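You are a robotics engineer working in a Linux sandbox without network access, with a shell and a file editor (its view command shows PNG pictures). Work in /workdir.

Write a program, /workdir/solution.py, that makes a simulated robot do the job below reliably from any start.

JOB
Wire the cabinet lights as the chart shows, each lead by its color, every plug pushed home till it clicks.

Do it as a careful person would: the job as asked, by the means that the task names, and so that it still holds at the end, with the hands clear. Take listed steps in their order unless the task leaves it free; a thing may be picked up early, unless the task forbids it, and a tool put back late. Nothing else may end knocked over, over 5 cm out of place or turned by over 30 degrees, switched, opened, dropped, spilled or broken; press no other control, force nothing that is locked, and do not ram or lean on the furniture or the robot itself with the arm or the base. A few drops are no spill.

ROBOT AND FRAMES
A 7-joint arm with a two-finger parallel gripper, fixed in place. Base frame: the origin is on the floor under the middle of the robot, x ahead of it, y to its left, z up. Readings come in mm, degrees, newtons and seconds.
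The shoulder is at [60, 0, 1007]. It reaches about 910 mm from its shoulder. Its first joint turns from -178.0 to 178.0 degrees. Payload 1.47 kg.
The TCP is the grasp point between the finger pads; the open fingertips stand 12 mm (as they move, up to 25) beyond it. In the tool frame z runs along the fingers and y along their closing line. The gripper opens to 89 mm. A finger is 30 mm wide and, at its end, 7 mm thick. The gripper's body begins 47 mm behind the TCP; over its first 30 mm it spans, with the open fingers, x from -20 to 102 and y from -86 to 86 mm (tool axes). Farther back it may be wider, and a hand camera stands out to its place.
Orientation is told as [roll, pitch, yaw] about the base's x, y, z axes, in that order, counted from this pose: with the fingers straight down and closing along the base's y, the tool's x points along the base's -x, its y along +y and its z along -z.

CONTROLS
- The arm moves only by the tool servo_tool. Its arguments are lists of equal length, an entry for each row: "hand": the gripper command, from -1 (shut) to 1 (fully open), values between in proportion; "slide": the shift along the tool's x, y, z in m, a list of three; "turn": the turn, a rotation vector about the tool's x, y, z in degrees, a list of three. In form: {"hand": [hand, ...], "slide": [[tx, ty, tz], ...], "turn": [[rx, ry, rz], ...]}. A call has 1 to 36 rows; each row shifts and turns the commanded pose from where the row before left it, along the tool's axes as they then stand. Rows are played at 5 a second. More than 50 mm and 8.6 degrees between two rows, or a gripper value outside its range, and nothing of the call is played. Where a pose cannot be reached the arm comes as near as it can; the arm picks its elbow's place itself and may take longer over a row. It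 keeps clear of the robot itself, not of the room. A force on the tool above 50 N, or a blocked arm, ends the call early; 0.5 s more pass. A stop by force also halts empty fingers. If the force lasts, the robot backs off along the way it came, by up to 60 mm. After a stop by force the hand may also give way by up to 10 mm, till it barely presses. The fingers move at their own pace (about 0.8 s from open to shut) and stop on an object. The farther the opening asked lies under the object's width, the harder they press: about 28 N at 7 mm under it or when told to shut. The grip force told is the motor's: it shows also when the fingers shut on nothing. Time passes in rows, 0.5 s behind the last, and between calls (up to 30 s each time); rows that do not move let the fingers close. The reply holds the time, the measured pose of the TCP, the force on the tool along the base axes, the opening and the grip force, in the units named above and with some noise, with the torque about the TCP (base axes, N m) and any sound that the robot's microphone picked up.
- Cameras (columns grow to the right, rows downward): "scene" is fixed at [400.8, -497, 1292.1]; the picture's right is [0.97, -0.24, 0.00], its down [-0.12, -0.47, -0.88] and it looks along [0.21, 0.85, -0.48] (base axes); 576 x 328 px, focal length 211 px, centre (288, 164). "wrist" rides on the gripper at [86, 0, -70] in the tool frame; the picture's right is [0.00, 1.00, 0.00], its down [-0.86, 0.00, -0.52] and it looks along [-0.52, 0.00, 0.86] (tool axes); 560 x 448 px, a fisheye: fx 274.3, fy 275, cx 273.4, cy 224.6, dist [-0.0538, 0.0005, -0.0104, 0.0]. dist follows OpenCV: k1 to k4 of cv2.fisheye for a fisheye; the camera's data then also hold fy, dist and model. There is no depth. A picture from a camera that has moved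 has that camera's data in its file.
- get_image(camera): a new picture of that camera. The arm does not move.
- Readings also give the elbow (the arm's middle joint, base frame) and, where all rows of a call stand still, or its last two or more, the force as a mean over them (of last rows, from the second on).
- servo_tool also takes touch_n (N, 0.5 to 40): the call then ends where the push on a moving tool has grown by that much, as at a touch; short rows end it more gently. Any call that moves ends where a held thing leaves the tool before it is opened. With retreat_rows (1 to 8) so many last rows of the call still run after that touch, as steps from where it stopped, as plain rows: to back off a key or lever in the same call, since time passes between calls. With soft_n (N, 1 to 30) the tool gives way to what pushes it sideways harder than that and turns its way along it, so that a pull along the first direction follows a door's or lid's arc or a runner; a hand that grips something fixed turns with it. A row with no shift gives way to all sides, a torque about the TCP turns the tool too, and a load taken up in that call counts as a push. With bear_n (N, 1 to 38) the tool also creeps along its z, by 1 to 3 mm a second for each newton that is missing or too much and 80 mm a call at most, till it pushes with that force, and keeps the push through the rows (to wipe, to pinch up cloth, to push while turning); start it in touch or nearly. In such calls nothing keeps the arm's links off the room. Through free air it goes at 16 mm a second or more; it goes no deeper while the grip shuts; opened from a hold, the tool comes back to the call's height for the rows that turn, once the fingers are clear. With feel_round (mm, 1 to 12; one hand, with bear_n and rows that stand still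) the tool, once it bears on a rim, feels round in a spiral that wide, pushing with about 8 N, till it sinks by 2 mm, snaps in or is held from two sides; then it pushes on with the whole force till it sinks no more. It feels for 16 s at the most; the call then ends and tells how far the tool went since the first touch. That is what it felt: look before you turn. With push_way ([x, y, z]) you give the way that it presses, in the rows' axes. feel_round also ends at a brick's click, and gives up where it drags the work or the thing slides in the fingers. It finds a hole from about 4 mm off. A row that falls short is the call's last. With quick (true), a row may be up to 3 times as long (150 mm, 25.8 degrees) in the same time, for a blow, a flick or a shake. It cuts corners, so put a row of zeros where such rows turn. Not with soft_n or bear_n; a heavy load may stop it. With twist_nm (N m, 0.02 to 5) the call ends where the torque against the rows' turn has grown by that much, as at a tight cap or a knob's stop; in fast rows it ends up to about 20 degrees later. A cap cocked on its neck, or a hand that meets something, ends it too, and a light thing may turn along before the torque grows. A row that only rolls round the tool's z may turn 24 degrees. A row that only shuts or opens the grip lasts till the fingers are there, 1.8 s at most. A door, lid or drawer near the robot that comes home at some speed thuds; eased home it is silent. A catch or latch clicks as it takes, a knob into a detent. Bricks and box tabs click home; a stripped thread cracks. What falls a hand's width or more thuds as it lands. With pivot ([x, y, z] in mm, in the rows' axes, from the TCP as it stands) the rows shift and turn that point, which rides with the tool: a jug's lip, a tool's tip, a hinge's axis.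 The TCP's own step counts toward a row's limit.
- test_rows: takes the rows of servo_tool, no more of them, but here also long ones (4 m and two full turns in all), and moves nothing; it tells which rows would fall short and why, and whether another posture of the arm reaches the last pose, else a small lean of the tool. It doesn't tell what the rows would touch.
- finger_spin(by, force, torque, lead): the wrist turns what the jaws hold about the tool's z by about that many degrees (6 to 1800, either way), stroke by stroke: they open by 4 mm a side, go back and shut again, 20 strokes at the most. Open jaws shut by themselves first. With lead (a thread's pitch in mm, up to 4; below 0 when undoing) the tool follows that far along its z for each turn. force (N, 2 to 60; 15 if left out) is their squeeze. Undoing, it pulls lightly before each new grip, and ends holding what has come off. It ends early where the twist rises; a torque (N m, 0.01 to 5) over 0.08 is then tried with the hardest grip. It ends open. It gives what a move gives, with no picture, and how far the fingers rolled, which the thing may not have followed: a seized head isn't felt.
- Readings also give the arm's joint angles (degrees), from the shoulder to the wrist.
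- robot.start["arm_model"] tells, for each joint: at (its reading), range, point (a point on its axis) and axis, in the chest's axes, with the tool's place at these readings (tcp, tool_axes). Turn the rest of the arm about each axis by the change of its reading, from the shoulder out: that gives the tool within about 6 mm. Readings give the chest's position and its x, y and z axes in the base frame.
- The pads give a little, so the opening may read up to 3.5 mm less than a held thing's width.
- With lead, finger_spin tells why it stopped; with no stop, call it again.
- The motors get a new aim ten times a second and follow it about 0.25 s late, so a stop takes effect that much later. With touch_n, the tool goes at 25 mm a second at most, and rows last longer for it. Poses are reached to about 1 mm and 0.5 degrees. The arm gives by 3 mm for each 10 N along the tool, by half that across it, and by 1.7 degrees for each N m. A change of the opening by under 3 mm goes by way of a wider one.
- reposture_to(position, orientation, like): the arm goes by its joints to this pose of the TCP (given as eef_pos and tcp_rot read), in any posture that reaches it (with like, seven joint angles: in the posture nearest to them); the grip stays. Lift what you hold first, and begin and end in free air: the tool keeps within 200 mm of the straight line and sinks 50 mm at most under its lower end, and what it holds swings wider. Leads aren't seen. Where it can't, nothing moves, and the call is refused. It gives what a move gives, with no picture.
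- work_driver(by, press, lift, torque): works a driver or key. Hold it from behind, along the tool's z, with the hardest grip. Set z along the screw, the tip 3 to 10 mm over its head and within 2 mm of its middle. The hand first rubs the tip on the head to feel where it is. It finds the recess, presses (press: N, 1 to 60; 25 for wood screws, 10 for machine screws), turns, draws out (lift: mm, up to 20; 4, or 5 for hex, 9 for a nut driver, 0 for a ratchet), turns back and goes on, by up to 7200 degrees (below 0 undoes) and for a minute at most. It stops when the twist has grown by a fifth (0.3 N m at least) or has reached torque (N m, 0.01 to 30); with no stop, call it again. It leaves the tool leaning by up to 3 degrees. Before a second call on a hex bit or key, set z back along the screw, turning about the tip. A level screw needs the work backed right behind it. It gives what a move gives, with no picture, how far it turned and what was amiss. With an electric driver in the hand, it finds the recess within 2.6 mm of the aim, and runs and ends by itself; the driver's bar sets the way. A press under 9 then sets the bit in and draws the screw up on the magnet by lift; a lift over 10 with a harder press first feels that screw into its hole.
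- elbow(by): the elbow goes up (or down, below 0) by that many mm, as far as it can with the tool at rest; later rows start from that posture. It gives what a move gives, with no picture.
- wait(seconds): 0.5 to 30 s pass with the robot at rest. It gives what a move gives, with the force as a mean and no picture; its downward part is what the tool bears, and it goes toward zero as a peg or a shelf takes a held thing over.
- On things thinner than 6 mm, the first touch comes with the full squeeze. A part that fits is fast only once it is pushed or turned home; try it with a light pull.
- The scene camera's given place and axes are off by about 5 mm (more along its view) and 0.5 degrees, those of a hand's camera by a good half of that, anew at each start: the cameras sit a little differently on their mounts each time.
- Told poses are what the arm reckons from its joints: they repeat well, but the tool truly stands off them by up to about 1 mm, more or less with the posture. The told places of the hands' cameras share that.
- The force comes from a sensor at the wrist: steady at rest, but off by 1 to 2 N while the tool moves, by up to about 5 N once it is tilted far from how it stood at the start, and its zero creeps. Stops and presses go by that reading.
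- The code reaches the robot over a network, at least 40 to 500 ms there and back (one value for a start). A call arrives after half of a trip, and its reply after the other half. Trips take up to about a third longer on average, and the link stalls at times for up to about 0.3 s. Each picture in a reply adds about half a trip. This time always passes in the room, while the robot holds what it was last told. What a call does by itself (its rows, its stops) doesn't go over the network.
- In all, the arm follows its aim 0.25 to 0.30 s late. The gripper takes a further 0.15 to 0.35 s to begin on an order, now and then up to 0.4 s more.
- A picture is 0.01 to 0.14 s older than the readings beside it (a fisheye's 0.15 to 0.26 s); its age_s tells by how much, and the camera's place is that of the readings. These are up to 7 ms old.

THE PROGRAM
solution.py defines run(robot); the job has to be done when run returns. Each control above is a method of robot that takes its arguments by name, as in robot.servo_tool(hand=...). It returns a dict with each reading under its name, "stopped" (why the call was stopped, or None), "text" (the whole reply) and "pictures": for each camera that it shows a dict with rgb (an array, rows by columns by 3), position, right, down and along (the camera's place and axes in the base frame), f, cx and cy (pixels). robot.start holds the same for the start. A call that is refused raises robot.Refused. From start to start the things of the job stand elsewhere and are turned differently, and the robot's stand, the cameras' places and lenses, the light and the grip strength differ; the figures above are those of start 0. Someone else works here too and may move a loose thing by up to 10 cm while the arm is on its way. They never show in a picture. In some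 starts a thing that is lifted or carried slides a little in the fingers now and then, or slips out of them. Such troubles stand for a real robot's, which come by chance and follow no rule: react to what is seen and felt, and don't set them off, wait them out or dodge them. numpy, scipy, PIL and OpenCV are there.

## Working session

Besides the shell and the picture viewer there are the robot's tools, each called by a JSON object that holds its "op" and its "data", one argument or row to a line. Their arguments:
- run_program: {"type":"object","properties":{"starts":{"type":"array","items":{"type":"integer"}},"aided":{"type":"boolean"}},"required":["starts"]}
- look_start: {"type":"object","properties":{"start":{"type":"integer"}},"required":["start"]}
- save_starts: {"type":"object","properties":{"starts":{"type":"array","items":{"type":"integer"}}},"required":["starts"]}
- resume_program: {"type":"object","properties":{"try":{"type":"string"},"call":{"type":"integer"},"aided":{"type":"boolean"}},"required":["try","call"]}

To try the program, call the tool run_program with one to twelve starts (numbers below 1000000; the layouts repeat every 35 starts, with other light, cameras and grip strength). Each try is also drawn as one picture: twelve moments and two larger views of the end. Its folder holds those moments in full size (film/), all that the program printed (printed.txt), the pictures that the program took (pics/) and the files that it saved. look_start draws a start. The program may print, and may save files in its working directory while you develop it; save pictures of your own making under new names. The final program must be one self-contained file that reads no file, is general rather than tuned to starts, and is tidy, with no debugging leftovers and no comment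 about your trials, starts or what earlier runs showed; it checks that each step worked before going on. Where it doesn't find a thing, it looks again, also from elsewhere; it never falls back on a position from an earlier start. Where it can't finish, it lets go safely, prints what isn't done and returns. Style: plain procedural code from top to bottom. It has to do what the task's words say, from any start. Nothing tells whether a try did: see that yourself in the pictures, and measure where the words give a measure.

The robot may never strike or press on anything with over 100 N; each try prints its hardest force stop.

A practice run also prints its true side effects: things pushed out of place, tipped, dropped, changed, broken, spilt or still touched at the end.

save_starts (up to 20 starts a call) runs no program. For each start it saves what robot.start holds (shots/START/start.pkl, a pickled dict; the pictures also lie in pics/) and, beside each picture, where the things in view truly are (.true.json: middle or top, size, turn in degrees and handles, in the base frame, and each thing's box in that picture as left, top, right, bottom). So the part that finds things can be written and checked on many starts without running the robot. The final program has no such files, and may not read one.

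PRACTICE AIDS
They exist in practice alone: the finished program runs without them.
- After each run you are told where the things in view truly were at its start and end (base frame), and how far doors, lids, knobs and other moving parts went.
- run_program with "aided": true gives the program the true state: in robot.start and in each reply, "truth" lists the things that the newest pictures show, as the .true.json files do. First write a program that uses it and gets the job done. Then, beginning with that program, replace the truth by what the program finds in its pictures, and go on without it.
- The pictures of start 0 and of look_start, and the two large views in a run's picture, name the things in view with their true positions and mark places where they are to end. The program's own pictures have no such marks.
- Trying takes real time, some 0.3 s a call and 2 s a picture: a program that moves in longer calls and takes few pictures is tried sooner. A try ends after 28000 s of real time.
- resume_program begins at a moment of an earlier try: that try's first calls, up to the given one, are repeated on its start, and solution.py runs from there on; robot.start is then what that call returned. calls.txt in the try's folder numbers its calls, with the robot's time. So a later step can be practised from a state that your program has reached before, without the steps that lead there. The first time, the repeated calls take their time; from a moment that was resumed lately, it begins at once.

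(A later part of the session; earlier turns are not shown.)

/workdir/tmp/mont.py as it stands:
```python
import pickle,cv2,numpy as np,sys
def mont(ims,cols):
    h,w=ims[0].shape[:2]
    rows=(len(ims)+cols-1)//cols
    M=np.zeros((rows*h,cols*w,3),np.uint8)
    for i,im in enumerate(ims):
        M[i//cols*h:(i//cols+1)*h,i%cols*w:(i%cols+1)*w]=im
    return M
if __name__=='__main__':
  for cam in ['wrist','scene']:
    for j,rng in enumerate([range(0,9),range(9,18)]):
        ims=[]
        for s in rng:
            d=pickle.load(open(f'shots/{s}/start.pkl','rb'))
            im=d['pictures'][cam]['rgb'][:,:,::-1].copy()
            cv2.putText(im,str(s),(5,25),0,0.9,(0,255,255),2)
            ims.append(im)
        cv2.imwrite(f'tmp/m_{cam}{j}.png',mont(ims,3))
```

{"op": "run_program", "data": {
  "starts": [317624,230672,110812,664538,570556,903425,180431,752195,167628,375386,553479,230508]
}}

```text
start 317624: the program ran to its end; ended at 457 s after 225 calls; force stops 0; side effects: none; picture: runs/028_start317624/film.png
truly, at the start (base frame, mm): red lead middle [87.0, 425.0, 741.0]; red plug middle [169.0, 516.0, 747.0], turned -74.0 degrees; red plug middle [204.0, 389.0, 747.0], turned -74.0 degrees; green lead middle [263.0, 430.0, 743.0]; green plug middle [283.0, 556.0, 747.0], turned -44.0 degrees; green plug middle [378.0, 465.0, 747.0], turned -44.0 degrees; yellow lead middle [396.0, 241.0, 743.0]; yellow plug middle [487.0, 324.0, 747.0], turned -80.0 degrees; yellow plug middle [509.0, 193.0, 747.0], turned -80.0 degrees; blue lead middle [401.0, 89.0, 739.0]; blue plug middle [451.0, 200.0, 747.0], turned -56.0 degrees; blue plug middle [523.0, 90.0, 747.0], turned -57.0 degrees
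truly, at the end (base frame, mm): red lead middle [278.0, 469.0, 759.0]; red plug middle [270.0, 609.0, 776.0], turned -45.0 degrees; red plug middle [418.0, 461.0, 776.0], turned -45.0 degrees; green lead middle [332.0, 405.0, 757.0]; green plug middle [353.0, 530.0, 776.0], turned -45.0 degrees; green plug middle [448.0, 434.0, 776.0], turned -45.0 degrees; yellow lead middle [472.0, 261.0, 756.0]; yellow plug middle [503.0, 376.0, 776.0], turned -43.0 degrees; yellow plug middle [577.0, 302.0, 776.0], turned -45.0 degrees; blue lead middle [533.0, 250.0, 767.0]; blue plug middle [475.0, 404.0, 776.0], turned -45.0 degrees; blue plug middle [687.0, 192.0, 776.0], turned -45.0 degrees; wiring chart middle [745.0, 525.0, 873.0], turned -33.0 degrees
All eight plugs are home.

start 230672: the program ran to its end; ended at 348 s after 191 calls; force stops 0; side effects: none; picture: runs/028_start230672/film.png
truly, at the start (base frame, mm): red lead middle [169.0, 554.0, 743.0]; red plug middle [213.0, 669.0, 747.0], turned -54.0 degrees; red plug middle [292.0, 563.0, 747.0], turned -54.0 degrees; green lead middle [386.0, 291.0, 743.0]; green plug middle [404.0, 415.0, 747.0], turned -41.0 degrees; green plug middle [505.0, 329.0, 747.0], turned -41.0 degrees; yellow lead middle [412.0, 306.0, 744.0]; yellow plug middle [471.0, 422.0, 747.0], turned -54.0 degrees; yellow plug middle [529.0, 298.0, 747.0], turned -58.0 degrees; blue lead middle [627.0, 133.0, 743.0]; blue plug middle [675.0, 245.0, 747.0], turned -56.0 degrees; blue plug middle [749.0, 136.0, 747.0], turned -56.0 degrees
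truly, at the end (base frame, mm): red lead middle [314.0, 505.0, 756.0]; red plug middle [305.0, 645.0, 776.0], turned -45.0 degrees; red plug middle [454.0, 496.0, 776.0], turned -45.0 degrees; green lead middle [397.0, 429.0, 759.0]; green plug middle [388.0, 565.0, 776.0], turned -45.0 degrees; green plug middle [484.0, 470.0, 776.0], turned -45.0 degrees; yellow lead middle [491.0, 322.0, 757.0]; yellow plug middle [539.0, 411.0, 776.0], turned -45.0 degrees; yellow plug middle [613.0, 337.0, 776.0], turned -45.0 degrees; blue lead middle [568.0, 286.0, 767.0]; blue plug middle [510.0, 440.0, 776.0], turned -45.0 degrees; blue plug middle [722.0, 228.0, 776.0], turned -45.0 degrees; wiring chart middle [706.0, 621.0, 873.0], turned -48.0 degrees
All eight plugs are home.

start 110812: the program ran to its end; ended at 485 s after 225 calls; force stops 0; side effects: none; picture: runs/028_start110812/film.png
truly, at the start (base frame, mm): red lead middle [258.0, 451.0, 743.0]; red plug middle [263.0, 573.0, 747.0], turned -35.0 degrees; red plug middle [372.0, 498.0, 747.0], turned -35.0 degrees; green lead middle [380.0, 306.0, 744.0]; green plug middle [365.0, 430.0, 747.0], turned -25.0 degrees; green plug middle [485.0, 374.0, 747.0], turned -25.0 degrees; yellow lead middle [446.0, 229.0, 743.0]; yellow plug middle [409.0, 346.0, 747.0], turned -15.0 degrees; yellow plug middle [537.0, 312.0, 747.0], turned -15.0 degrees; blue lead middle [623.0, 65.0, 743.0]; blue plug middle [660.0, 182.0, 747.0], turned -50.0 degrees; blue plug middle [745.0, 81.0, 747.0], turned -50.0 degrees
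truly, at the end (base frame, mm): red lead middle [349.0, 470.0, 756.0]; red plug middle [340.0, 609.0, 776.0], turned -45.0 degrees; red plug middle [489.0, 461.0, 776.0], turned -45.0 degrees; green lead middle [437.0, 393.0, 762.0]; green plug middle [423.0, 530.0, 776.0], turned -45.0 degrees; green plug middle [519.0, 434.0, 776.0], turned -45.0 degrees; yellow lead middle [528.0, 283.0, 756.0]; yellow plug middle [574.0, 376.0, 776.0], turned -45.0 degrees; yellow plug middle [648.0, 302.0, 776.0], turned -45.0 degrees; blue lead middle [604.0, 251.0, 768.0]; blue plug middle [546.0, 404.0, 776.0], turned -45.0 degrees; blue plug middle [758.0, 192.0, 776.0], turned -45.0 degrees; wiring chart middle [663.0, 657.0, 873.0], turned -51.0 degrees
All eight plugs are home.

start 664538: the program ran to its end; ended at 568 s after 281 calls; force stops 0; side effects: none; picture: runs/028_start664538/film.png
truly, at the start (base frame, mm): red lead middle [138.0, 532.0, 743.0]; red plug middle [179.0, 648.0, 747.0], turned -52.0 degrees; red plug middle [261.0, 543.0, 747.0], turned -52.0 degrees; green lead middle [363.0, 212.0, 744.0]; green plug middle [375.0, 337.0, 747.0], turned -38.0 degrees; green plug middle [479.0, 255.0, 747.0], turned -37.0 degrees; yellow lead middle [430.0, 264.0, 743.0]; yellow plug middle [485.0, 373.0, 747.0], turned -60.0 degrees; yellow plug middle [552.0, 260.0, 747.0], turned -60.0 degrees; blue lead middle [392.0, 106.0, 741.0]; blue plug middle [414.0, 227.0, 747.0], turned -45.0 degrees; blue plug middle [511.0, 136.0, 747.0], turned -43.0 degrees
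truly, at the end (base frame, mm): red lead middle [274.0, 474.0, 755.0]; red plug middle [270.0, 609.0, 776.0], turned -45.0 degrees; red plug middle [418.0, 461.0, 776.0], turned -46.0 degrees; green lead middle [318.0, 431.0, 758.0]; green plug middle [353.0, 530.0, 776.0], turned -45.0 degrees; green plug middle [448.0, 434.0, 776.0], turned -45.0 degrees; yellow lead middle [450.0, 290.0, 756.0]; yellow plug middle [502.0, 377.0, 776.0], turned -49.0 degrees; yellow plug middle [576.0, 302.0, 776.0], turned -49.0 degrees; blue lead middle [533.0, 250.0, 766.0]; blue plug middle [475.0, 404.0, 776.0], turned -45.0 degrees; blue plug middle [687.0, 192.0, 776.0], turned -45.0 degrees; wiring chart middle [727.0, 533.0, 873.0], turned -58.0 degrees
All eight plugs are home.

start 570556: the program ran to its end; ended at 393 s after 211 calls; force stops 0; side effects: none; picture: runs/028_start570556/film.png
truly, at the start (base frame, mm): red lead middle [127.0, 446.0, 743.0]; red plug middle [177.0, 558.0, 747.0], turned -56.0 degrees; red plug middle [250.0, 449.0, 747.0], turned -56.0 degrees; green lead middle [353.0, 246.0, 743.0]; green plug middle [357.0, 370.0, 747.0], turned -34.0 degrees; green plug middle [467.0, 297.0, 747.0], turned -34.0 degrees; yellow lead middle [416.0, 194.0, 744.0]; yellow plug middle [406.0, 316.0, 747.0], turned -28.0 degrees; yellow plug middle [522.0, 254.0, 747.0], turned -28.0 degrees; blue lead middle [417.0, -21.0, 736.0]; blue plug middle [420.0, 101.0, 747.0], turned -34.0 degrees; blue plug middle [530.0, 27.0, 747.0], turned -34.0 degrees
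truly, at the end (base frame, mm): red lead middle [243.0, 434.0, 757.0]; red plug middle [234.0, 574.0, 776.0], turned -45.0 degrees; red plug middle [383.0, 426.0, 776.0], turned -45.0 degrees; green lead middle [309.0, 361.0, 756.0]; green plug middle [318.0, 494.0, 776.0], turned -44.0 degrees; green plug middle [413.0, 398.0, 776.0], turned -44.0 degrees; yellow lead middle [431.0, 235.0, 756.0]; yellow plug middle [468.0, 341.0, 776.0], turned -45.0 degrees; yellow plug middle [542.0, 266.0, 776.0], turned -45.0 degrees; blue lead middle [498.0, 215.0, 768.0]; blue plug middle [440.0, 369.0, 776.0], turned -45.0 degrees; blue plug middle [652.0, 157.0, 776.0], turned -45.0 degrees; wiring chart middle [548.0, 605.0, 873.0], turned -51.0 degrees
All eight plugs are home.

start 903425: the program ran to its end; ended at 341 s after 191 calls; force stops 0; side effects: none; picture: runs/028_start903425/film.png
truly, at the start (base frame, mm): red lead middle [268.0, 273.0, 744.0]; red plug middle [288.0, 394.0, 747.0], turned -44.0 degrees; red plug middle [386.0, 306.0, 747.0], turned -40.0 degrees; green lead middle [333.0, 283.0, 743.0]; green plug middle [368.0, 402.0, 747.0], turned -48.0 degrees; green plug middle [456.0, 304.0, 747.0], turned -48.0 degrees; yellow lead middle [436.0, 119.0, 743.0]; yellow plug middle [474.0, 235.0, 747.0], turned -51.0 degrees; yellow plug middle [558.0, 133.0, 747.0], turned -51.0 degrees; blue lead middle [610.0, -63.0, 743.0]; blue plug middle [618.0, 59.0, 747.0], turned -36.0 degrees; blue plug middle [725.0, -19.0, 747.0], turned -36.0 degrees
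truly, at the end (base frame, mm): red lead middle [314.0, 362.0, 760.0]; red plug middle [305.0, 503.0, 776.0], turned -45.0 degrees; red plug middle [454.0, 355.0, 776.0], turned -45.0 degrees; green lead middle [361.0, 305.0, 757.0]; green plug middle [388.0, 424.0, 776.0], turned -45.0 degrees; green plug middle [484.0, 328.0, 776.0], turned -45.0 degrees; yellow lead middle [503.0, 162.0, 757.0]; yellow plug middle [539.0, 270.0, 776.0], turned -45.0 degrees; yellow plug middle [613.0, 196.0, 776.0], turned -45.0 degrees; blue lead middle [568.0, 144.0, 768.0]; blue plug middle [510.0, 298.0, 776.0], turned -45.0 degrees; blue plug middle [722.0, 86.0, 776.0], turned -45.0 degrees; wiring chart middle [682.0, 456.0, 873.0], turned -48.0 degrees
All eight plugs are home.

start 180431: the program ran to its end; ended at 356 s after 193 calls; force stops 0; side effects: none; picture: runs/028_start180431/film.png
truly, at the start (base frame, mm): red lead middle [244.0, 506.0, 743.0]; red plug middle [240.0, 628.0, 747.0], turned -30.0 degrees; red plug middle [354.0, 562.0, 747.0], turned -30.0 degrees; green lead middle [417.0, 265.0, 744.0]; green plug middle [444.0, 386.0, 747.0], turned -44.0 degrees; green plug middle [539.0, 294.0, 747.0], turned -44.0 degrees; yellow lead middle [485.0, 229.0, 743.0]; yellow plug middle [503.0, 351.0, 747.0], turned -41.0 degrees; yellow plug middle [602.0, 265.0, 747.0], turned -41.0 degrees; blue lead middle [609.0, 69.0, 743.0]; blue plug middle [658.0, 182.0, 747.0], turned -56.0 degrees
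truly, at the end (base frame, mm): red lead middle [349.0, 470.0, 756.0]; red plug middle [340.0, 609.0, 776.0], turned -45.0 degrees; red plug middle [489.0, 461.0, 776.0], turned -45.0 degrees; green lead middle [397.0, 410.0, 758.0]; green plug middle [423.0, 530.0, 776.0], turned -45.0 degrees; green plug middle [519.0, 434.0, 776.0], turned -45.0 degrees; yellow lead middle [540.0, 265.0, 756.0]; yellow plug middle [574.0, 376.0, 776.0], turned -45.0 degrees; yellow plug middle [648.0, 302.0, 776.0], turned -45.0 degrees; blue lead middle [604.0, 250.0, 767.0]; blue plug middle [546.0, 404.0, 776.0], turned -45.0 degrees; blue plug middle [758.0, 192.0, 776.0], turned -45.0 degrees; wiring chart middle [698.0, 633.0, 873.0], turned -57.0 degrees
All eight plugs are home.

start 752195: the program ran to its end; ended at 336 s after 189 calls; force stops 0; side effects: none; picture: runs/028_start752195/film.png
truly, at the start (base frame, mm): red lead middle [162.0, 452.0, 743.0]; red plug middle [188.0, 572.0, 747.0], turned -45.0 degrees; red plug middle [282.0, 479.0, 747.0], turned -45.0 degrees; green lead middle [400.0, 283.0, 744.0]; green plug middle [474.0, 384.0, 747.0], turned -68.0 degrees; green plug middle [523.0, 261.0, 747.0], turned -68.0 degrees; yellow lead middle [408.0, 186.0, 743.0]; yellow plug middle [441.0, 304.0, 747.0], turned -48.0 degrees; yellow plug middle [529.0, 205.0, 747.0], turned -48.0 degrees; blue lead middle [619.0, 59.0, 743.0]; blue plug middle [610.0, 182.0, 747.0], turned -28.0 degrees; blue plug middle [727.0, 119.0, 747.0], turned -28.0 degrees
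truly, at the end (base frame, mm): red lead middle [314.0, 434.0, 756.0]; red plug middle [305.0, 574.0, 776.0], turned -45.0 degrees; red plug middle [454.0, 426.0, 776.0], turned -45.0 degrees; green lead middle [362.0, 374.0, 757.0]; green plug middle [388.0, 494.0, 776.0], turned -45.0 degrees; green plug middle [484.0, 399.0, 776.0], turned -45.0 degrees; yellow lead middle [502.0, 233.0, 756.0]; yellow plug middle [538.0, 341.0, 776.0], turned -45.0 degrees; yellow plug middle [613.0, 267.0, 776.0], turned -45.0 degrees; blue lead middle [568.0, 215.0, 768.0]; blue plug middle [510.0, 369.0, 775.0], turned -45.0 degrees; blue plug middle [722.0, 157.0, 776.0], turned -45.0 degrees; wiring chart middle [742.0, 544.0, 873.0], turned -39.0 degrees
All eight plugs are home.

start 167628: the program ran to its end; ended at 441 s after 209 calls; force stops 0; side effects: none; picture: runs/028_start167628/film.png
truly, at the start (base frame, mm): red lead middle [266.0, 406.0, 743.0]; red plug middle [287.0, 527.0, 747.0], turned -42.0 degrees; red plug middle [384.0, 438.0, 747.0], turned -42.0 degrees; green lead middle [428.0, 225.0, 743.0]; green plug middle [402.0, 340.0, 747.0], turned -15.0 degrees; green plug middle [530.0, 306.0, 747.0], turned -15.0 degrees; yellow lead middle [542.0, 92.0, 743.0]; yellow plug middle [494.0, 205.0, 747.0], turned -10.0 degrees; yellow plug middle [624.0, 182.0, 747.0], turned -10.0 degrees; blue lead middle [721.0, -65.0, 743.0]; blue plug middle [682.0, 51.0, 747.0], turned -14.0 degrees; blue plug middle [810.0, 20.0, 747.0], turned -14.0 degrees
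truly, at the end (base frame, mm): red lead middle [384.0, 363.0, 760.0]; red plug middle [376.0, 503.0, 776.0], turned -45.0 degrees; red plug middle [524.0, 355.0, 776.0], turned -45.0 degrees; green lead middle [425.0, 312.0, 758.0]; green plug middle [459.0, 424.0, 776.0], turned -45.0 degrees; green plug middle [554.0, 328.0, 776.0], turned -45.0 degrees; yellow lead middle [573.0, 162.0, 757.0]; yellow plug middle [609.0, 270.0, 776.0], turned -45.0 degrees; yellow plug middle [684.0, 196.0, 776.0], turned -45.0 degrees; blue lead middle [639.0, 144.0, 768.0]; blue plug middle [581.0, 298.0, 776.0], turned -45.0 degrees; blue plug middle [793.0, 86.0, 776.0], turned -45.0 degrees; wiring chart middle [804.0, 406.0, 873.0], turned -48.0 degrees
All eight plugs are home.

start 375386: the program ran to its end; ended at 354 s after 193 calls; force stops 0; side effects: none; picture: runs/028_start375386/film.png
truly, at the start (base frame, mm): red lead middle [177.0, 319.0, 741.0]; red plug middle [213.0, 436.0, 747.0], turned -49.0 degrees; red plug middle [299.0, 336.0, 747.0], turned -49.0 degrees; green lead middle [361.0, 301.0, 743.0]; green plug middle [405.0, 420.0, 747.0], turned -54.0 degrees; green plug middle [482.0, 313.0, 747.0], turned -54.0 degrees; yellow lead middle [448.0, 105.0, 743.0]; yellow plug middle [449.0, 228.0, 747.0], turned -33.0 degrees; yellow plug middle [560.0, 156.0, 747.0], turned -33.0 degrees; blue lead middle [532.0, -23.0, 741.0]; blue plug middle [580.0, 90.0, 747.0], turned -56.0 degrees; blue plug middle [655.0, -19.0, 747.0], turned -56.0 degrees; leg socket middle [774.0, -166.0, 758.0], turned -45.0 degrees
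truly, at the end (base frame, mm): red lead middle [349.0, 398.0, 759.0]; red plug middle [341.0, 539.0, 776.0], turned -45.0 degrees; red plug middle [489.0, 390.0, 776.0], turned -45.0 degrees; green lead middle [402.0, 335.0, 757.0]; green plug middle [423.0, 459.0, 776.0], turned -45.0 degrees; green plug middle [519.0, 364.0, 776.0], turned -45.0 degrees; yellow lead middle [538.0, 197.0, 757.0]; yellow plug middle [574.0, 305.0, 776.0], turned -45.0 degrees; yellow plug middle [648.0, 231.0, 776.0], turned -45.0 degrees; blue lead middle [603.0, 179.0, 768.0]; blue plug middle [545.0, 333.0, 777.0], turned -45.0 degrees; blue plug middle [758.0, 122.0, 776.0], turned -45.0 degrees; wiring chart middle [640.0, 592.0, 873.0], turned -40.0 degrees
All eight plugs are home.

start 553479: the program ran to its end; ended at 509 s after 265 calls; force stops 0; side effects: none; picture: runs/028_start553479/film.png
truly, at the start (base frame, mm): red lead middle [290.0, 397.0, 743.0]; red plug middle [370.0, 490.0, 747.0], turned -73.0 degrees; red plug middle [408.0, 364.0, 747.0], turned -73.0 degrees; green lead middle [461.0, 243.0, 743.0]; green plug middle [505.0, 363.0, 747.0], turned -46.0 degrees; green plug middle [580.0, 257.0, 747.0], turned -52.0 degrees; yellow lead middle [477.0, 255.0, 744.0]; yellow plug middle [452.0, 372.0, 747.0], turned -21.0 degrees; yellow plug middle [586.0, 326.0, 747.0], turned -31.0 degrees; blue lead middle [621.0, 139.0, 743.0]; blue plug middle [657.0, 257.0, 747.0], turned -50.0 degrees; blue plug middle [743.0, 156.0, 747.0], turned -50.0 degrees
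truly, at the end (base frame, mm): red lead middle [384.0, 434.0, 756.0]; red plug middle [376.0, 574.0, 776.0], turned -45.0 degrees; red plug middle [524.0, 426.0, 776.0], turned -45.0 degrees; green lead middle [454.0, 361.0, 761.0]; green plug middle [459.0, 494.0, 776.0], turned -45.0 degrees; green plug middle [554.0, 399.0, 776.0], turned -45.0 degrees; yellow lead middle [557.0, 264.0, 758.0]; yellow plug middle [609.0, 341.0, 776.0], turned -45.0 degrees; yellow plug middle [684.0, 267.0, 776.0], turned -45.0 degrees; blue lead middle [639.0, 216.0, 768.0]; blue plug middle [581.0, 369.0, 776.0], turned -45.0 degrees; blue plug middle [793.0, 157.0, 776.0], turned -45.0 degrees; wiring chart middle [806.0, 536.0, 873.0], turned -59.0 degrees
All eight plugs are home.

start 230508: the program ran to its end; ended at 426 s after 215 calls; force stops 0; side effects: none; picture: runs/028_start230508/film.png
truly, at the start (base frame, mm): red lead middle [267.0, 371.0, 743.0]; red plug middle [219.0, 484.0, 747.0], turned -10.0 degrees; red plug middle [350.0, 461.0, 747.0], turned -10.0 degrees; green lead middle [432.0, 220.0, 744.0]; green plug middle [455.0, 342.0, 747.0], turned -43.0 degrees; green plug middle [552.0, 253.0, 747.0], turned -43.0 degrees; yellow lead middle [524.0, 141.0, 743.0]; yellow plug middle [503.0, 262.0, 747.0], turned -24.0 degrees; yellow plug middle [625.0, 210.0, 747.0], turned -23.0 degrees; blue lead middle [683.0, 56.0, 743.0]; blue plug middle [729.0, 170.0, 747.0], turned -55.0 degrees; blue plug middle [806.0, 62.0, 747.0], turned -55.0 degrees
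truly, at the end (base frame, mm): red lead middle [384.0, 433.0, 759.0]; red plug middle [376.0, 574.0, 776.0], turned -45.0 degrees; red plug middle [524.0, 425.0, 776.0], turned -45.0 degrees; green lead middle [431.0, 376.0, 757.0]; green plug middle [459.0, 494.0, 776.0], turned -45.0 degrees; green plug middle [554.0, 399.0, 776.0], turned -45.0 degrees; yellow lead middle [576.0, 230.0, 756.0]; yellow plug middle [609.0, 341.0, 776.0], turned -45.0 degrees; yellow plug middle [684.0, 266.0, 776.0], turned -45.0 degrees; blue lead middle [639.0, 215.0, 768.0]; blue plug middle [581.0, 369.0, 776.0], turned -45.0 degrees; blue plug middle [793.0, 157.0, 776.0], turned -45.0 degrees; wiring chart middle [725.0, 636.0, 873.0], turned -33.0 degrees
All eight plugs are home.
```

View /workdir/runs/028_start664538/film.png

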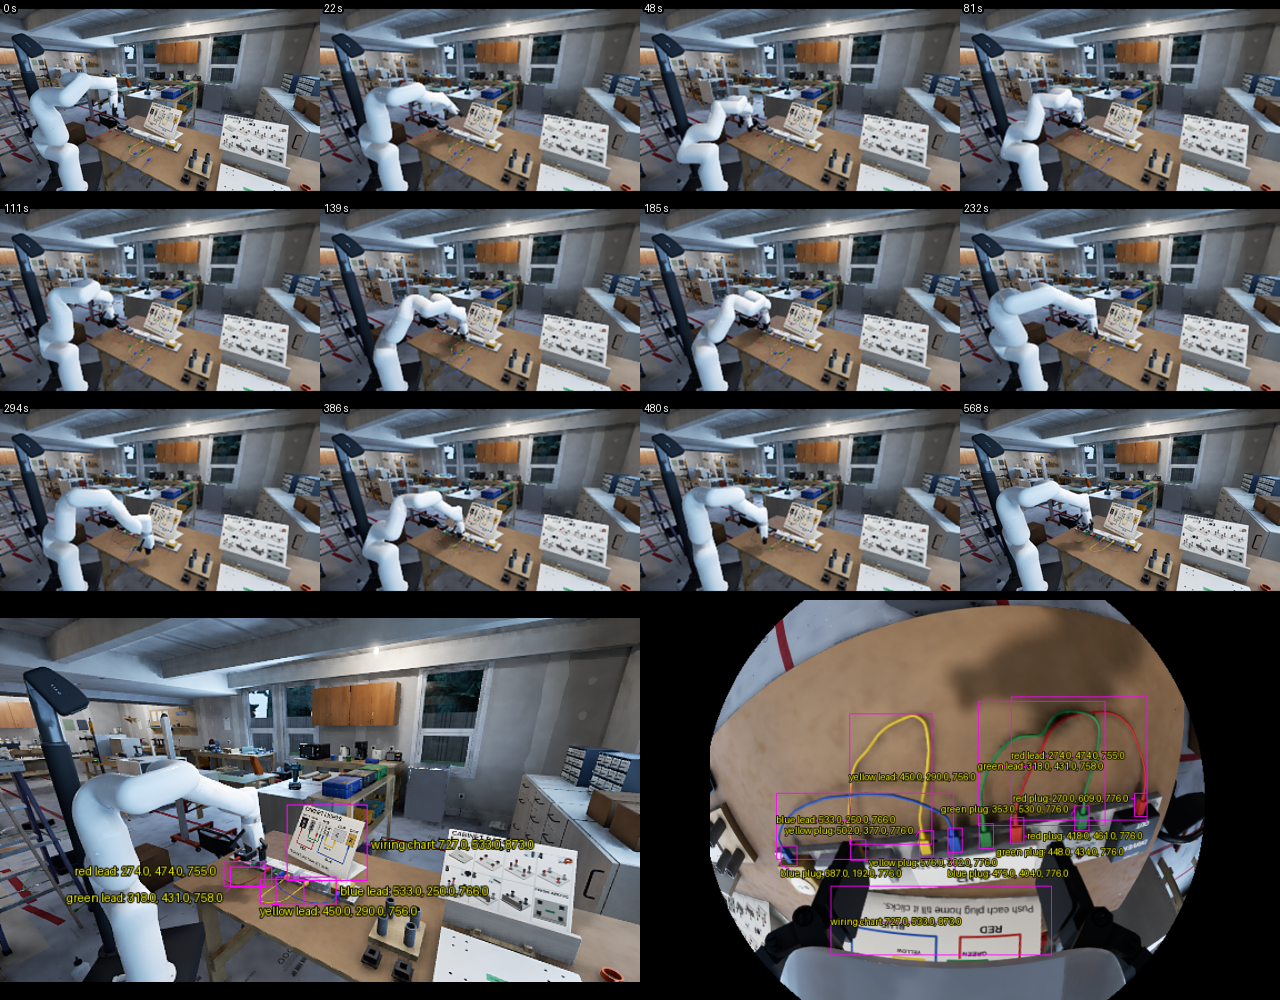

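```bash
cd /workdir && ls runs/028_start664538 runs/028_start664538/film && ls runs/028_start664538/pics | wc -l && head -30 runs/028_start664538/calls.txt && grep -ci click runs/028_start*/calls.txt
```

```text
runs/028_start664538:
calls.txt
film
film.png
pics
printed.txt
solution.py

runs/028_start664538/film:
00_0s.png
01_22s.png
02_48s.png
03_81s.png
04_111s.png
05_139s.png
06_185s.png
07_232s.png
08_294s.png
09_386s.png
10_480s.png
11_568s.png
156
1 2.0 s servo_tool
2 3.1 s reposture_to
3 5.1 s servo_tool
4 5.3 s get_image
5 7.7 s servo_tool
6 8.0 s get_image
7 11.1 s servo_tool
8 11.3 s get_image
9 13.8 s servo_tool
10 14.1 s get_image
11 16.4 s servo_tool
12 16.7 s get_image
13 19.1 s servo_tool
14 19.3 s get_image
15 22.2 s servo_tool
16 22.5 s get_image
17 24.9 s servo_tool
18 25.1 s get_image
19 28.1 s servo_tool
20 28.4 s get_image
21 31.8 s servo_tool
22 32.0 s get_image
23 35.7 s servo_tool
24 36.0 s get_image
25 41.4 s servo_tool
26 41.7 s get_image
27 44.0 s servo_tool
28 44.3 s get_image
29 47.5 s servo_tool
30 49.1 s servo_tool
runs/028_start110812/calls.txt:0
runs/028_start167628/calls.txt:0
runs/028_start180431/calls.txt:0
runs/028_start230508/calls.txt:0
runs/028_start230672/calls.txt:0
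runs/028_start317624/calls.txt:0
runs/028_start375386/calls.txt:0
runs/028_start553479/calls.txt:0
runs/028_start570556/calls.txt:0
runs/028_start664538/calls.txt:0
runs/028_start752195/calls.txt:0
runs/028_start903425/calls.txt:0
```

```bash
cd /workdir && cat tmp/lib.py; ls runs/028_start664538/pics | tr '\n' ' '; awk '{printf "%s:%s:%s  ",$1,$2,substr($4,1,3)}' runs/028_start664538/calls.txt
```

```text
import sys,json,glob,cv2,numpy as np,runpy
sys.path.insert(0,'/workdir/tmp')
from mont import mont
def load(f):
    d=json.load(open(f[:-4]+'.json'))
    d={k:(np.array(v) if isinstance(v,list) else v) for k,v in d.items()}
    d['rgb']=cv2.imread(f)[:,:,::-1].copy(); return d
000_scene.json 000_scene.png 000_wrist.json 000_wrist.png 005_wrist.json 005_wrist.png 007_wrist.json 007_wrist.png 010_wrist.json 010_wrist.png 012_wrist.json 012_wrist.png 015_wrist.json 015_wrist.png 017_wrist.json 017_wrist.png 020_wrist.json 020_wrist.png 022_wrist.json 022_wrist.png 025_wrist.json 025_wrist.png 027_wrist.json 027_wrist.png 030_wrist.json 030_wrist.png 033_wrist.json 033_wrist.png 035_wrist.json 035_wrist.png 050_wrist.json 050_wrist.png 052_wrist.json 052_wrist.png 055_wrist.json 055_wrist.png 058_wrist.json 058_wrist.png 060_wrist.json 060_wrist.png 075_wrist.json 075_wrist.png 077_wrist.json 077_wrist.png 080_wrist.json 080_wrist.png 082_wrist.json 082_wrist.png 084_wrist.json 084_wrist.png 098_wrist.json 098_wrist.png 101_wrist.json 101_wrist.png 103_wrist.json 103_wrist.png 105_wrist.json 105_wrist.png 108_wrist.json 108_wrist.png 121_wrist.json 121_wrist.png 123_wrist.json 123_wrist.png 125_wrist.json 125_wrist.png 128_wrist.json 128_wrist.png 142_wrist.json 142_wrist.png 144_wrist.json 144_wrist.png 147_wrist.json 147_wrist.png 149_wrist.json 149_wrist.png 154_wrist.json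 154_wrist.png 166_wrist.json 166_wrist.png 168_wrist.json 168_wrist.png 171_wrist.json 171_wrist.png 173_wrist.json 173_wrist.png 175_wrist.json 175_wrist.png 188_wrist.json 188_wrist.png 190_wrist.json 190_wrist.png 192_wrist.json 192_wrist.png 194_wrist.json 194_wrist.png 208_wrist.json 208_wrist.png 210_wrist.json 210_wrist.png 212_wrist.json 212_wrist.png 214_wrist.json 214_wrist.png 216_wrist.json 216_wrist.png 229_wrist.json 229_wrist.png 231_wrist.json 231_wrist.png 233_wrist.json 233_wrist.png 235_wrist.json 235_wrist.png 248_wrist.json 248_wrist.png 251_wrist.json 251_wrist.png 253_wrist.json 253_wrist.png 255_wrist.json 255_wrist.png 268_wrist.json 268_wrist.png 270_wrist.json 270_wrist.png 272_wrist.json 272_wrist.png 274_wrist.json 274_wrist.png 287_wrist.json 287_wrist.png 290_wrist.json 290_wrist.png 292_wrist.json 292_wrist.png 294_wrist.json 294_wrist.png 298_wrist.json 298_wrist.png 310_wrist.json 310_wrist.png 312_wrist.json 312_wrist.png 314_wrist.json 314_wrist.png 316_wrist.json 316_wrist.png 318_wrist.json 318_wrist.png 321_wrist.json 321_wrist.png 323_wrist.json 323_wrist.png 325_wrist.json 325_wrist.png 1:2.0:ser  2:3.1:rep  3:5.1:ser  4:5.3:get  5:7.7:ser  6:8.0:get  7:11.1:ser  8:11.3:get  9:13.8:ser  10:14.1:get  11:16.4:ser  12:16.7:get  13:19.1:ser  14:19.3:get  15:22.2:ser  16:22.5:get  17:24.9:ser  18:25.1:get  19:28.1:ser  20:28.4:get  21:31.8:ser  22:32.0:get  23:35.7:ser  24:36.0:get  25:41.4:ser  26:41.7:get  27:44.0:ser  28:44.3:get  29:47.5:ser  30:49.1:ser  31:52.3:ser  32:56.8:ser  33:58.9:ser  34:62.3:ser  35:63.3:ser  36:64.9:ser  37:66.2:ser  38:68.2:ser  39:68.4:get  40:71.7:ser  41:71.9:get  42:75.7:ser  43:75.9:get  44:80.7:ser  45:81.0:get  46:83.0:ser  47:83.2:get  48:86.4:ser  49:88.2:ser  50:91.3:ser  51:98.9:ser  52:101.1:ser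  53:104.4:ser  54:105.4:ser  55:107.0:ser  56:108.4:ser  57:110.5:ser  58:110.8:get  59:113.9:ser  60:114.1:get  61:117.8:ser  62:118.0:get  63:121.7:ser  64:121.9:get  65:123.8:ser  66:124.0:get  67:127.3:ser  68:129.1:ser  69:132.2:ser  70:133.7:ser  71:135.8:ser  72:139.3:ser  73:140.3:ser  74:141.9:ser  75:143.2:ser  76:145.8:ser  77:146.0:get  78:149.5:ser  79:149.7:get  80:153.2:ser  81:153.5:get  82:156.6:ser  83:156.9:get  84:159.2:ser  85:159.4:get  86:162.6:ser  87:164.4:ser  88:167.6:ser  89:175.4:ser  90:177.6:ser  91:181.3:ser  92:182.2:ser  93:183.8:ser  94:185.2:ser  95:187.1:ser  96:187.3:get  97:190.2:ser  98:190.4:get  99:193.6:ser  100:193.8:get  101:196.8:ser  102:197.0:get  103:200.8:ser  104:204.2:ser  105:206.8:ser  106:208.4:ser  107:216.0:ser  108:216.9:ser  109:218.5:ser  110:220.1:ser  111:224.0:ser  112:226.3:rep  113:227.9:ser  114:228.1:get  115:231.5:ser  116:231.7:get  117:235.1:ser  118:235.3:get  119:238.4:ser  120:238.6:get  121:240.7:ser  122:248.1:rep  123:250.2:ser  124:250.5:get  125:253.9:ser  126:255.7:ser  127:258.8:ser  128:260.5:ser  129:262.6:ser  130:266.1:ser  131:267.0:ser  132:269.1:ser  133:270.5:ser  134:272.7:ser  135:273.0:get  136:276.2:ser  137:276.4:get  138:279.5:ser  139:279.7:get  140:283.6:ser  141:283.8:get  142:286.1:ser  143:286.3:get  144:289.6:ser  145:291.3:ser  146:294.5:ser  147:301.7:ser  148:303.9:ser  149:307.5:ser  150:308.4:ser  151:310.0:ser  152:311.4:ser  153:313.3:ser  154:313.5:get  155:316.8:ser  156:317.0:get  157:320.0:ser  158:320.2:get  159:323.4:ser  160:323.7:get  161:326.6:ser  162:329.9:ser  163:332.5:ser  164:334.3:ser  165:338.4:ser  166:339.4:ser  167:341.1:ser  168:342.7:ser  169:345.5:ser  170:347.4:rep  171:349.4:ser  172:349.6:get  173:352.8:ser  174:353.0:get  175:355.9:ser  176:356.2:get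  177:359.4:ser  178:359.6:get  179:363.0:ser  180:363.4:get  181:366.7:ser  182:368.3:ser  183:371.7:ser  184:379.6:ser  185:381.8:ser  186:385.3:ser  187:386.3:ser  188:387.6:ser  189:389.1:ser  190:391.7:ser  191:391.9:get  192:394.8:ser  193:395.1:get  194:398.0:ser  195:398.2:get  196:401.2:ser  197:401.4:get  198:405.9:ser  199:409.2:ser  200:411.8:ser  201:413.4:ser  202:417.4:ser  203:418.5:ser  204:420.2:ser  205:421.8:ser  206:425.4:ser  207:426.6:rep  208:428.4:ser  209:428.6:get  210:431.7:ser  211:431.9:get  212:435.1:ser  213:435.3:get  214:438.7:ser  215:438.9:get  216:443.3:ser  217:446.8:ser  218:449.4:ser  219:451.2:ser  220:453.8:ser  221:454.8:ser  222:456.5:ser  223:458.1:ser  224:462.0:ser  225:463.1:rep  226:465.5:ser  227:465.7:get  228:468.7:ser  229:468.9:get  230:471.7:ser  231:471.9:get  232:474.9:ser  233:475.2:get  234:479.7:ser  235:483.0:ser  236:485.5:ser  237:487.1:ser  238:490.4:ser  239:491.4:ser  240:492.9:ser  241:494.5:ser  242:498.5:ser  243:499.7:rep  244:501.8:ser  245:502.1:get  246:505.1:ser  247:505.4:get  248:508.5:ser  249:508.8:get  250:512.1:ser  251:512.3:get  252:513.9:ser  253:521.2:rep  254:523.1:ser  255:523.4:get  256:526.8:ser  257:528.6:ser  258:531.8:ser  259:538.2:ser  260:540.4:ser  261:544.4:ser  262:545.3:ser  263:546.9:ser  264:548.2:ser  265:550.6:ser  266:550.9:get  267:552.8:ser  268:553.0:get  269:555.0:ser  270:555.3:get  271:556.8:ser  272:557.0:get  273:558.6:ser  274:558.8:get  275:560.4:ser  276:560.7:get  277:562.7:ser  278:562.9:get  279:565.1:ser  280:565.4:get  281:568.3:ser  
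```

```bash
cd /workdir && cat tmp/mont.py; python3 - <<'E'
import cv2,numpy as np
d='runs/028_start664538/pics/'
ids=['123','128','144','149','168','173','190','194','210','214','231','235','251','255','270','274','290','294','298','314']
ims=[]
for i in ids:
    im=cv2.imread(d+i+'_wrist.png')[0:340,60:500].copy()
    cv2.putText(im,i,(5,20),0,0.7,(255,255,255),2); ims.append(im)
rows=[np.hstack(ims[k:k+4]) for k in range(0,len(ims),4)]
cv2.imwrite('tmp/m664538.png',np.vstack(rows))
E
```

```text
import pickle,cv2,numpy as np,sys
def mont(ims,cols):
    h,w=ims[0].shape[:2]
    rows=(len(ims)+cols-1)//cols
    M=np.zeros((rows*h,cols*w,3),np.uint8)
    for i,im in enumerate(ims):
        M[i//cols*h:(i//cols+1)*h,i%cols*w:(i%cols+1)*w]=im
    return M
if __name__=='__main__':
  for cam in ['wrist','scene']:
    for j,rng in enumerate([range(0,9),range(9,18)]):
        ims=[]
        for s in rng:
            d=pickle.load(open(f'shots/{s}/start.pkl','rb'))
            im=d['pictures'][cam]['rgb'][:,:,::-1].copy()
            cv2.putText(im,str(s),(5,25),0,0.9,(0,255,255),2)
            ims.append(im)
        cv2.imwrite(f'tmp/m_{cam}{j}.png',mont(ims,3))
```

View /workdir/tmp/m664538.png

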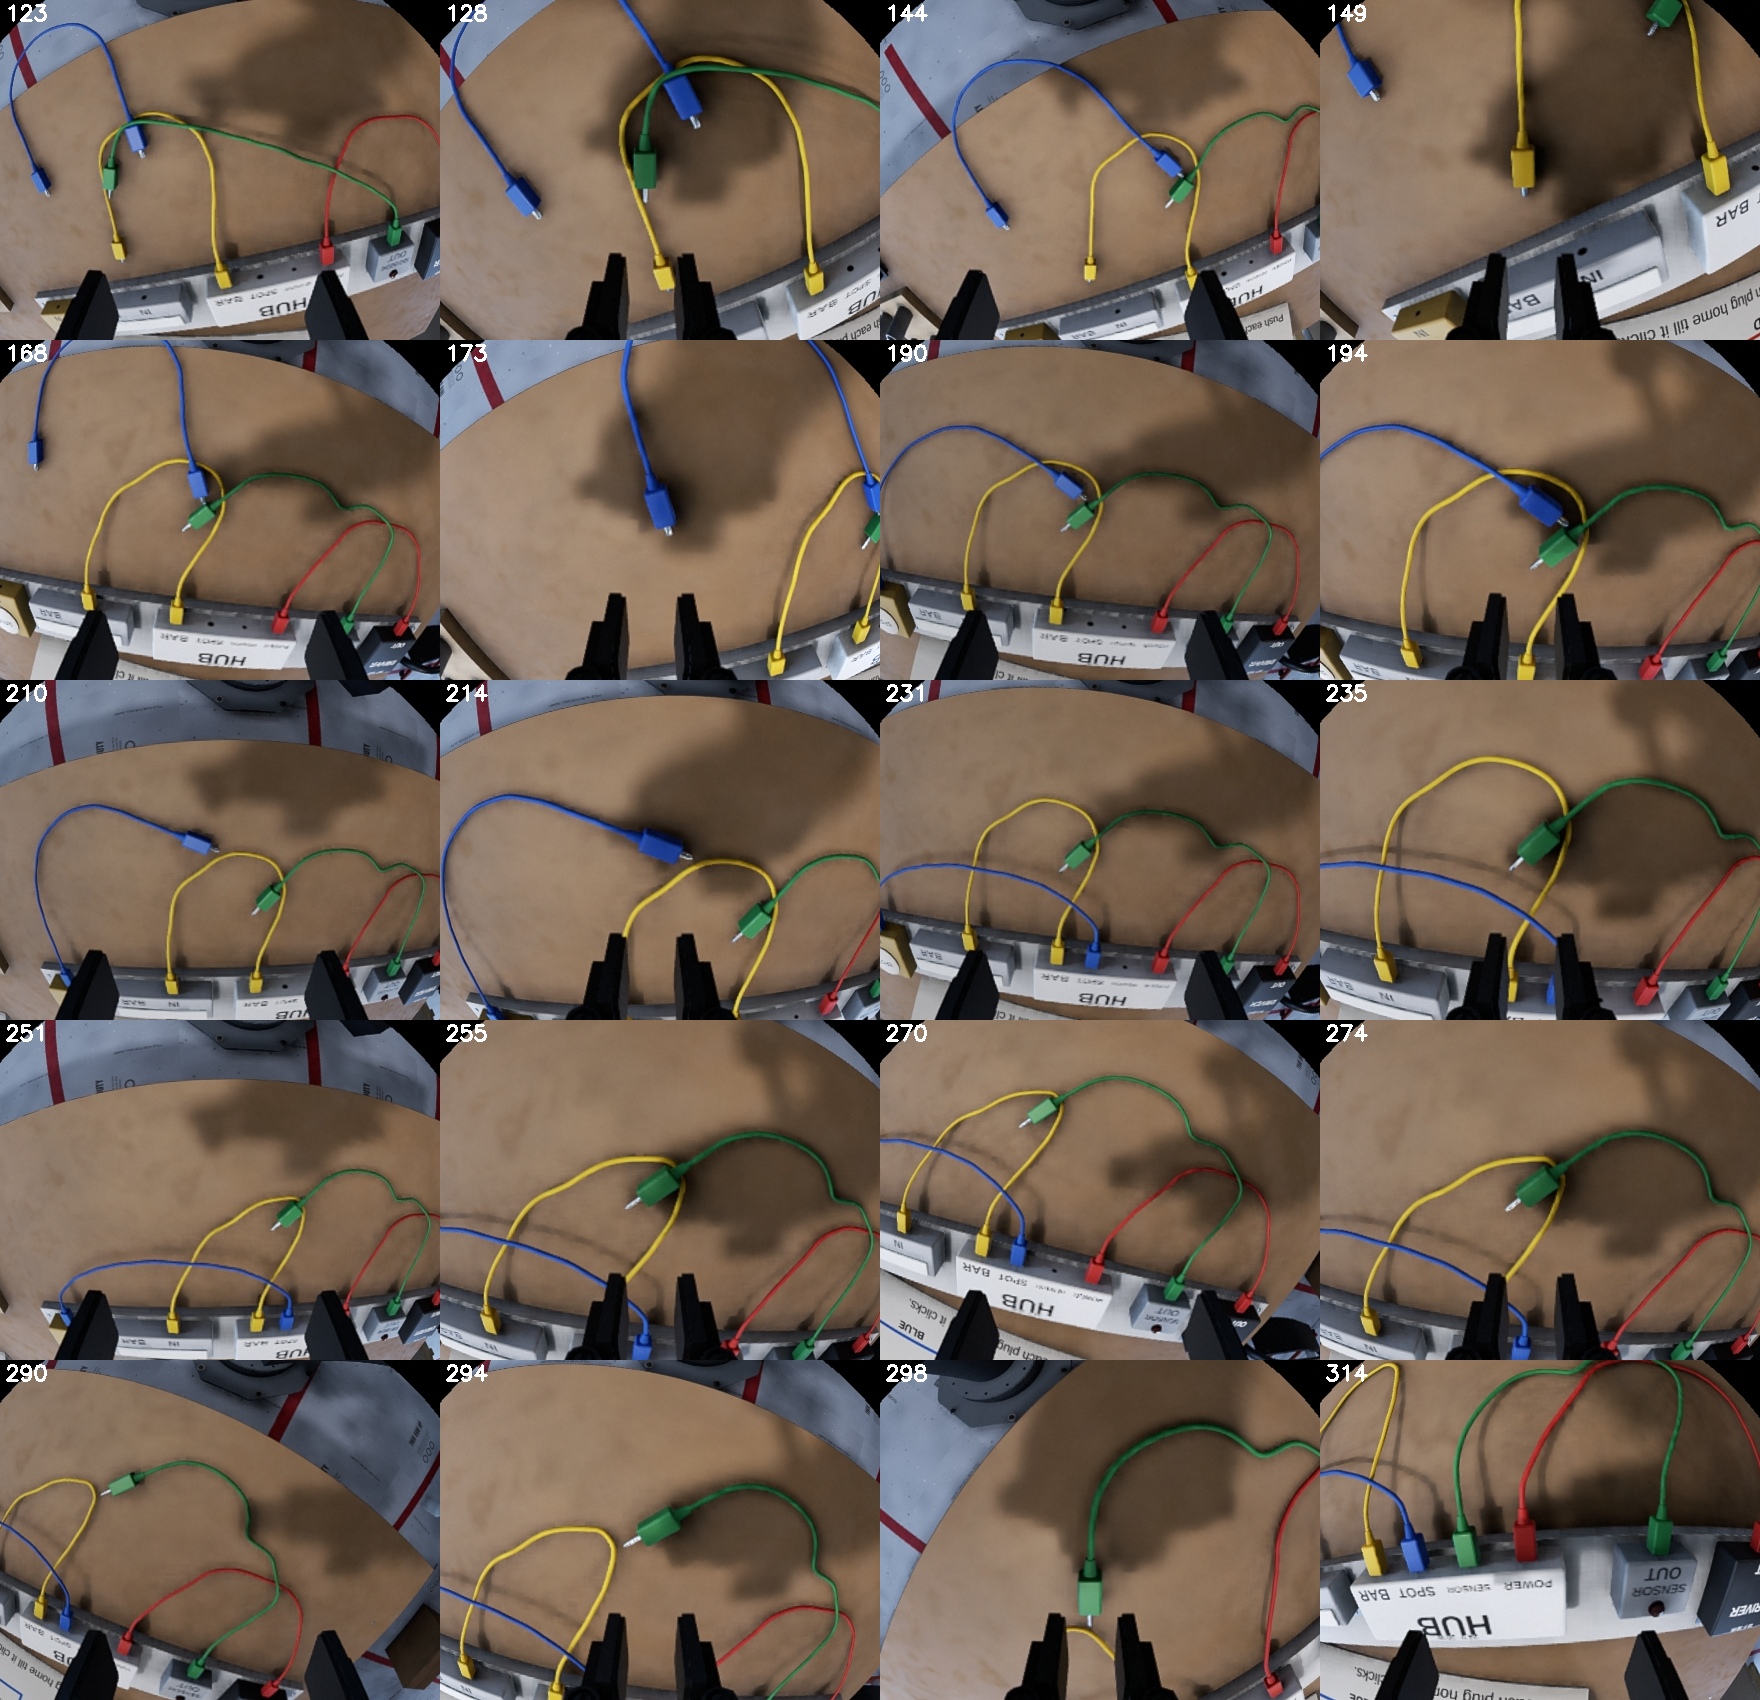

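```bash
cd /workdir && cat build.sh dev/dbg.py; cat dev/events.sh dev/brief.sh; ls runs | sed 's/.*start//' | awk '{l=$1%35; if(l==25||l==28||l==12||l==33) print l, $1}' | sort -n | tr '\n' ';'; ls runs | tail -60 | tr '\n' ' '
```

```text
#!/bin/bash
# build.sh [final] [main file]
cd /workdir
M=${2:-dev/p6_main.py}
if [ "$1" = final ]; then cat dev/p[1-5]_*.py $M | grep -v '#DBG' > solution.py
else cat dev/p[1-5]_*.py $M dev/dbg.py > solution.py; fi
python3 -m py_compile solution.py && wc -l solution.py


import pickle as _pk, atexit as _ae
np.set_printoptions(suppress=True, precision=1, linewidth=200)
_D = SimpleNamespace(log=open("log.txt", "w"), bench=None, n=0, calls=0, truth=None)
def note(*a):
    print(f"[{_D.calls}]", *[round(float(x), 2) if isinstance(x, (float, np.floating)) else x for x in a], file=_D.log, flush=True)
def uv(p):
    return np.array([(p[0] - p[1]) / 2 ** .5, (p[0] + p[1]) / 2 ** .5, p[2]])
def set_bench(b):
    _D.bench = b
def keep(name, view):
    _D.n += 1
    v = {k: x for k, x in view.items() if k not in ("labels", "wood", "hidden", "rgb")}
    v["png"] = cv2.imencode(".png", view["rgb"])[1]
    with open("views.pkl", "ab") as f:
        _pk.dump(dict(name=name, view=v, bench=_D.bench and vars(_D.bench), truth=_D.truth, call=_D.calls, last=_D.last), f)
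def recorded(robot):
    def wrapper(name):
        def call(**kw):
            r = getattr(robot, name)(**kw)
            _D.calls += 1
            if "truth" in r: _D.truth = r["truth"]
            if "eef_pos" in r:
                _D.last = {k: x for k, x in r.items() if k not in ("pictures", "truth")}
                p = np.array(r["eef_pos"]); f = np.array(r["wrist_force"])
                if _D.bench: p = _D.bench.axes @ (p - _D.bench.origin); f = _D.bench.axes @ f
                extra = {k: x for k, x in r.items() if k not in ("text", "time_s", "eef_pos", "tcp_rot", "wrist_force", "moment", "gripper_width", "gripper_force", "joint angles", "elbow", "chest position", "chest axes", "truth", "pictures", "mean force") and "joints allow" not in k and not k.startswith("stopped in") and x}
                extra = {k[:12]: (x.replace("stopped in ", "")[:70] if isinstance(x, str) else x) for k, x in extra.items()}
                opts = {k: x for k, x in kw.items() if k not in ("hand", "slide", "turn", "push_way", "like", "position", "orientation")}
                j = r["joint angles"]
                note("  .", name[:5], len(kw.get("hand", [])), opts or "", f"t={r['time_s']}", p, r["tcp_rot"], "F", f, "w", r["gripper_width"], r["gripper_force"], "j", round(j[2]), round(j[6]), extra or "")
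            return r
        return call
    return SimpleNamespace(start=robot.start, Refused=robot.Refused, **{n: wrapper(n) for n in ("servo_tool", "get_image", "reposture_to", "test_rows", "wait", "elbow")})

def snapshot(arm, name):
    keep(name, mounted(arm.robot.get_image(camera="wrist")["pictures"]["wrist"], arm.mount))

def wrap(angle):
    return (angle + 180) % 360 - 180


#!/bin/bash
for r in "$@"; do echo "== $r j3 $(grep -o ' j -\?[0-9]* ' $r/log.txt | awk '{print $2}' | sort -n | sed -n '1p;$p' | xargs)"; /workdir/dev/brief.sh $r | grep -E "PULL|LAY|FEEL|PICK|PRESS|False|REFU|FAULT" | cut -c1-200; grep -h "out of reach" $r/log.txt | cut -c1-250; grep -h "stopped" $r/log.txt | grep -v "snap" | grep -v "w 1[78]\.. 0\.. " | cut -c1-230; done
#!/bin/bash
for r in "$@"; do echo "== $r"; grep -v "^\[[0-9]*\]   \. " $r/log.txt | sed 's/np.float64//g; s/\([0-9]\.[0-9]\)[0-9]\{5,\}/\1/g' | cut -c1-200 | awk '/ gap /{g=g" "$5"/"$6; next} {if(g){print "gaps",g; g=""} print}'; done
12 12;12 12;12 83312;12 83312;12 83312;25 648365;25 648365;25 700025;25 7375;25 7375;28 434343;28 664538;28 9478;33 230508;33 33;33 33;33 766323;33 800028;33 86868;015_start7375 015_start75757 015_start800028 015_start86868 015_start900008 016_start12 016_start20 016_start29 016_start37 016_start41 016_start44 017_start33 017_start37 017_start41 018_start114656 018_start248632 018_start359928 018_start366130 018_start392242 018_start41623 018_start424390 018_start625222 018_start747791 018_start761311 018_start83312 018_start855611 019_start83312 020_start83312 021_start178905 021_start285618 021_start309024 021_start329350 021_start564949 021_start648365 021_start687582 021_start766323 021_start855369 021_start919934 021_start942938 021_start975714 027_start500053 027_start500055 027_start500072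 027_start500079 027_start500091 027_start500100 027_start648365 027_start919934 028_start110812 028_start167628 028_start180431 028_start230508 028_start230672 028_start317624 028_start375386 028_start553479 028_start570556 028_start664538 028_start752195 028_start903425 
```

```bash
cd /workdir && for r in runs/*; do if [ -f $r/log.txt ]; then n=$(grep -c PULL $r/log.txt); if [ $n -gt 0 ]; then s=${r##*start}; echo "$r layout $((s%35)) pulls $n"; fi; fi; done; grep -n "def pull_free" -A22 dev/p5*.py
```

```text
runs/010_start13 layout 13 pulls 1
runs/010_start4 layout 4 pulls 1
runs/011_start1 layout 1 pulls 1
runs/011_start29 layout 29 pulls 1
runs/011_start34 layout 34 pulls 1
runs/012_start37 layout 2 pulls 2
runs/012_start38 layout 3 pulls 1
runs/012_start42 layout 7 pulls 1
runs/012_start51 layout 16 pulls 3
runs/013_start11582 layout 32 pulls 2
runs/013_start3171 layout 21 pulls 2
runs/013_start6324 layout 24 pulls 3
runs/013_start8426 layout 26 pulls 1
runs/013_start9478 layout 28 pulls 6
runs/015_start212121 layout 21 pulls 2
runs/015_start42424 layout 4 pulls 1
runs/015_start434343 layout 28 pulls 4
runs/015_start53535 layout 20 pulls 1
runs/015_start700025 layout 25 pulls 1
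runs/015_start7375 layout 25 pulls 1
runs/016_start12 layout 12 pulls 1
runs/016_start20 layout 20 pulls 2
runs/016_start29 layout 29 pulls 2
runs/016_start37 layout 2 pulls 3
runs/016_start44 layout 9 pulls 1
runs/017_start37 layout 2 pulls 1
runs/017_start41 layout 6 pulls 2
runs/027_start500079 layout 34 pulls 1
runs/027_start500100 layout 20 pulls 1
runs/027_start648365 layout 25 pulls 1
runs/027_start919934 layout 29 pulls 1
```

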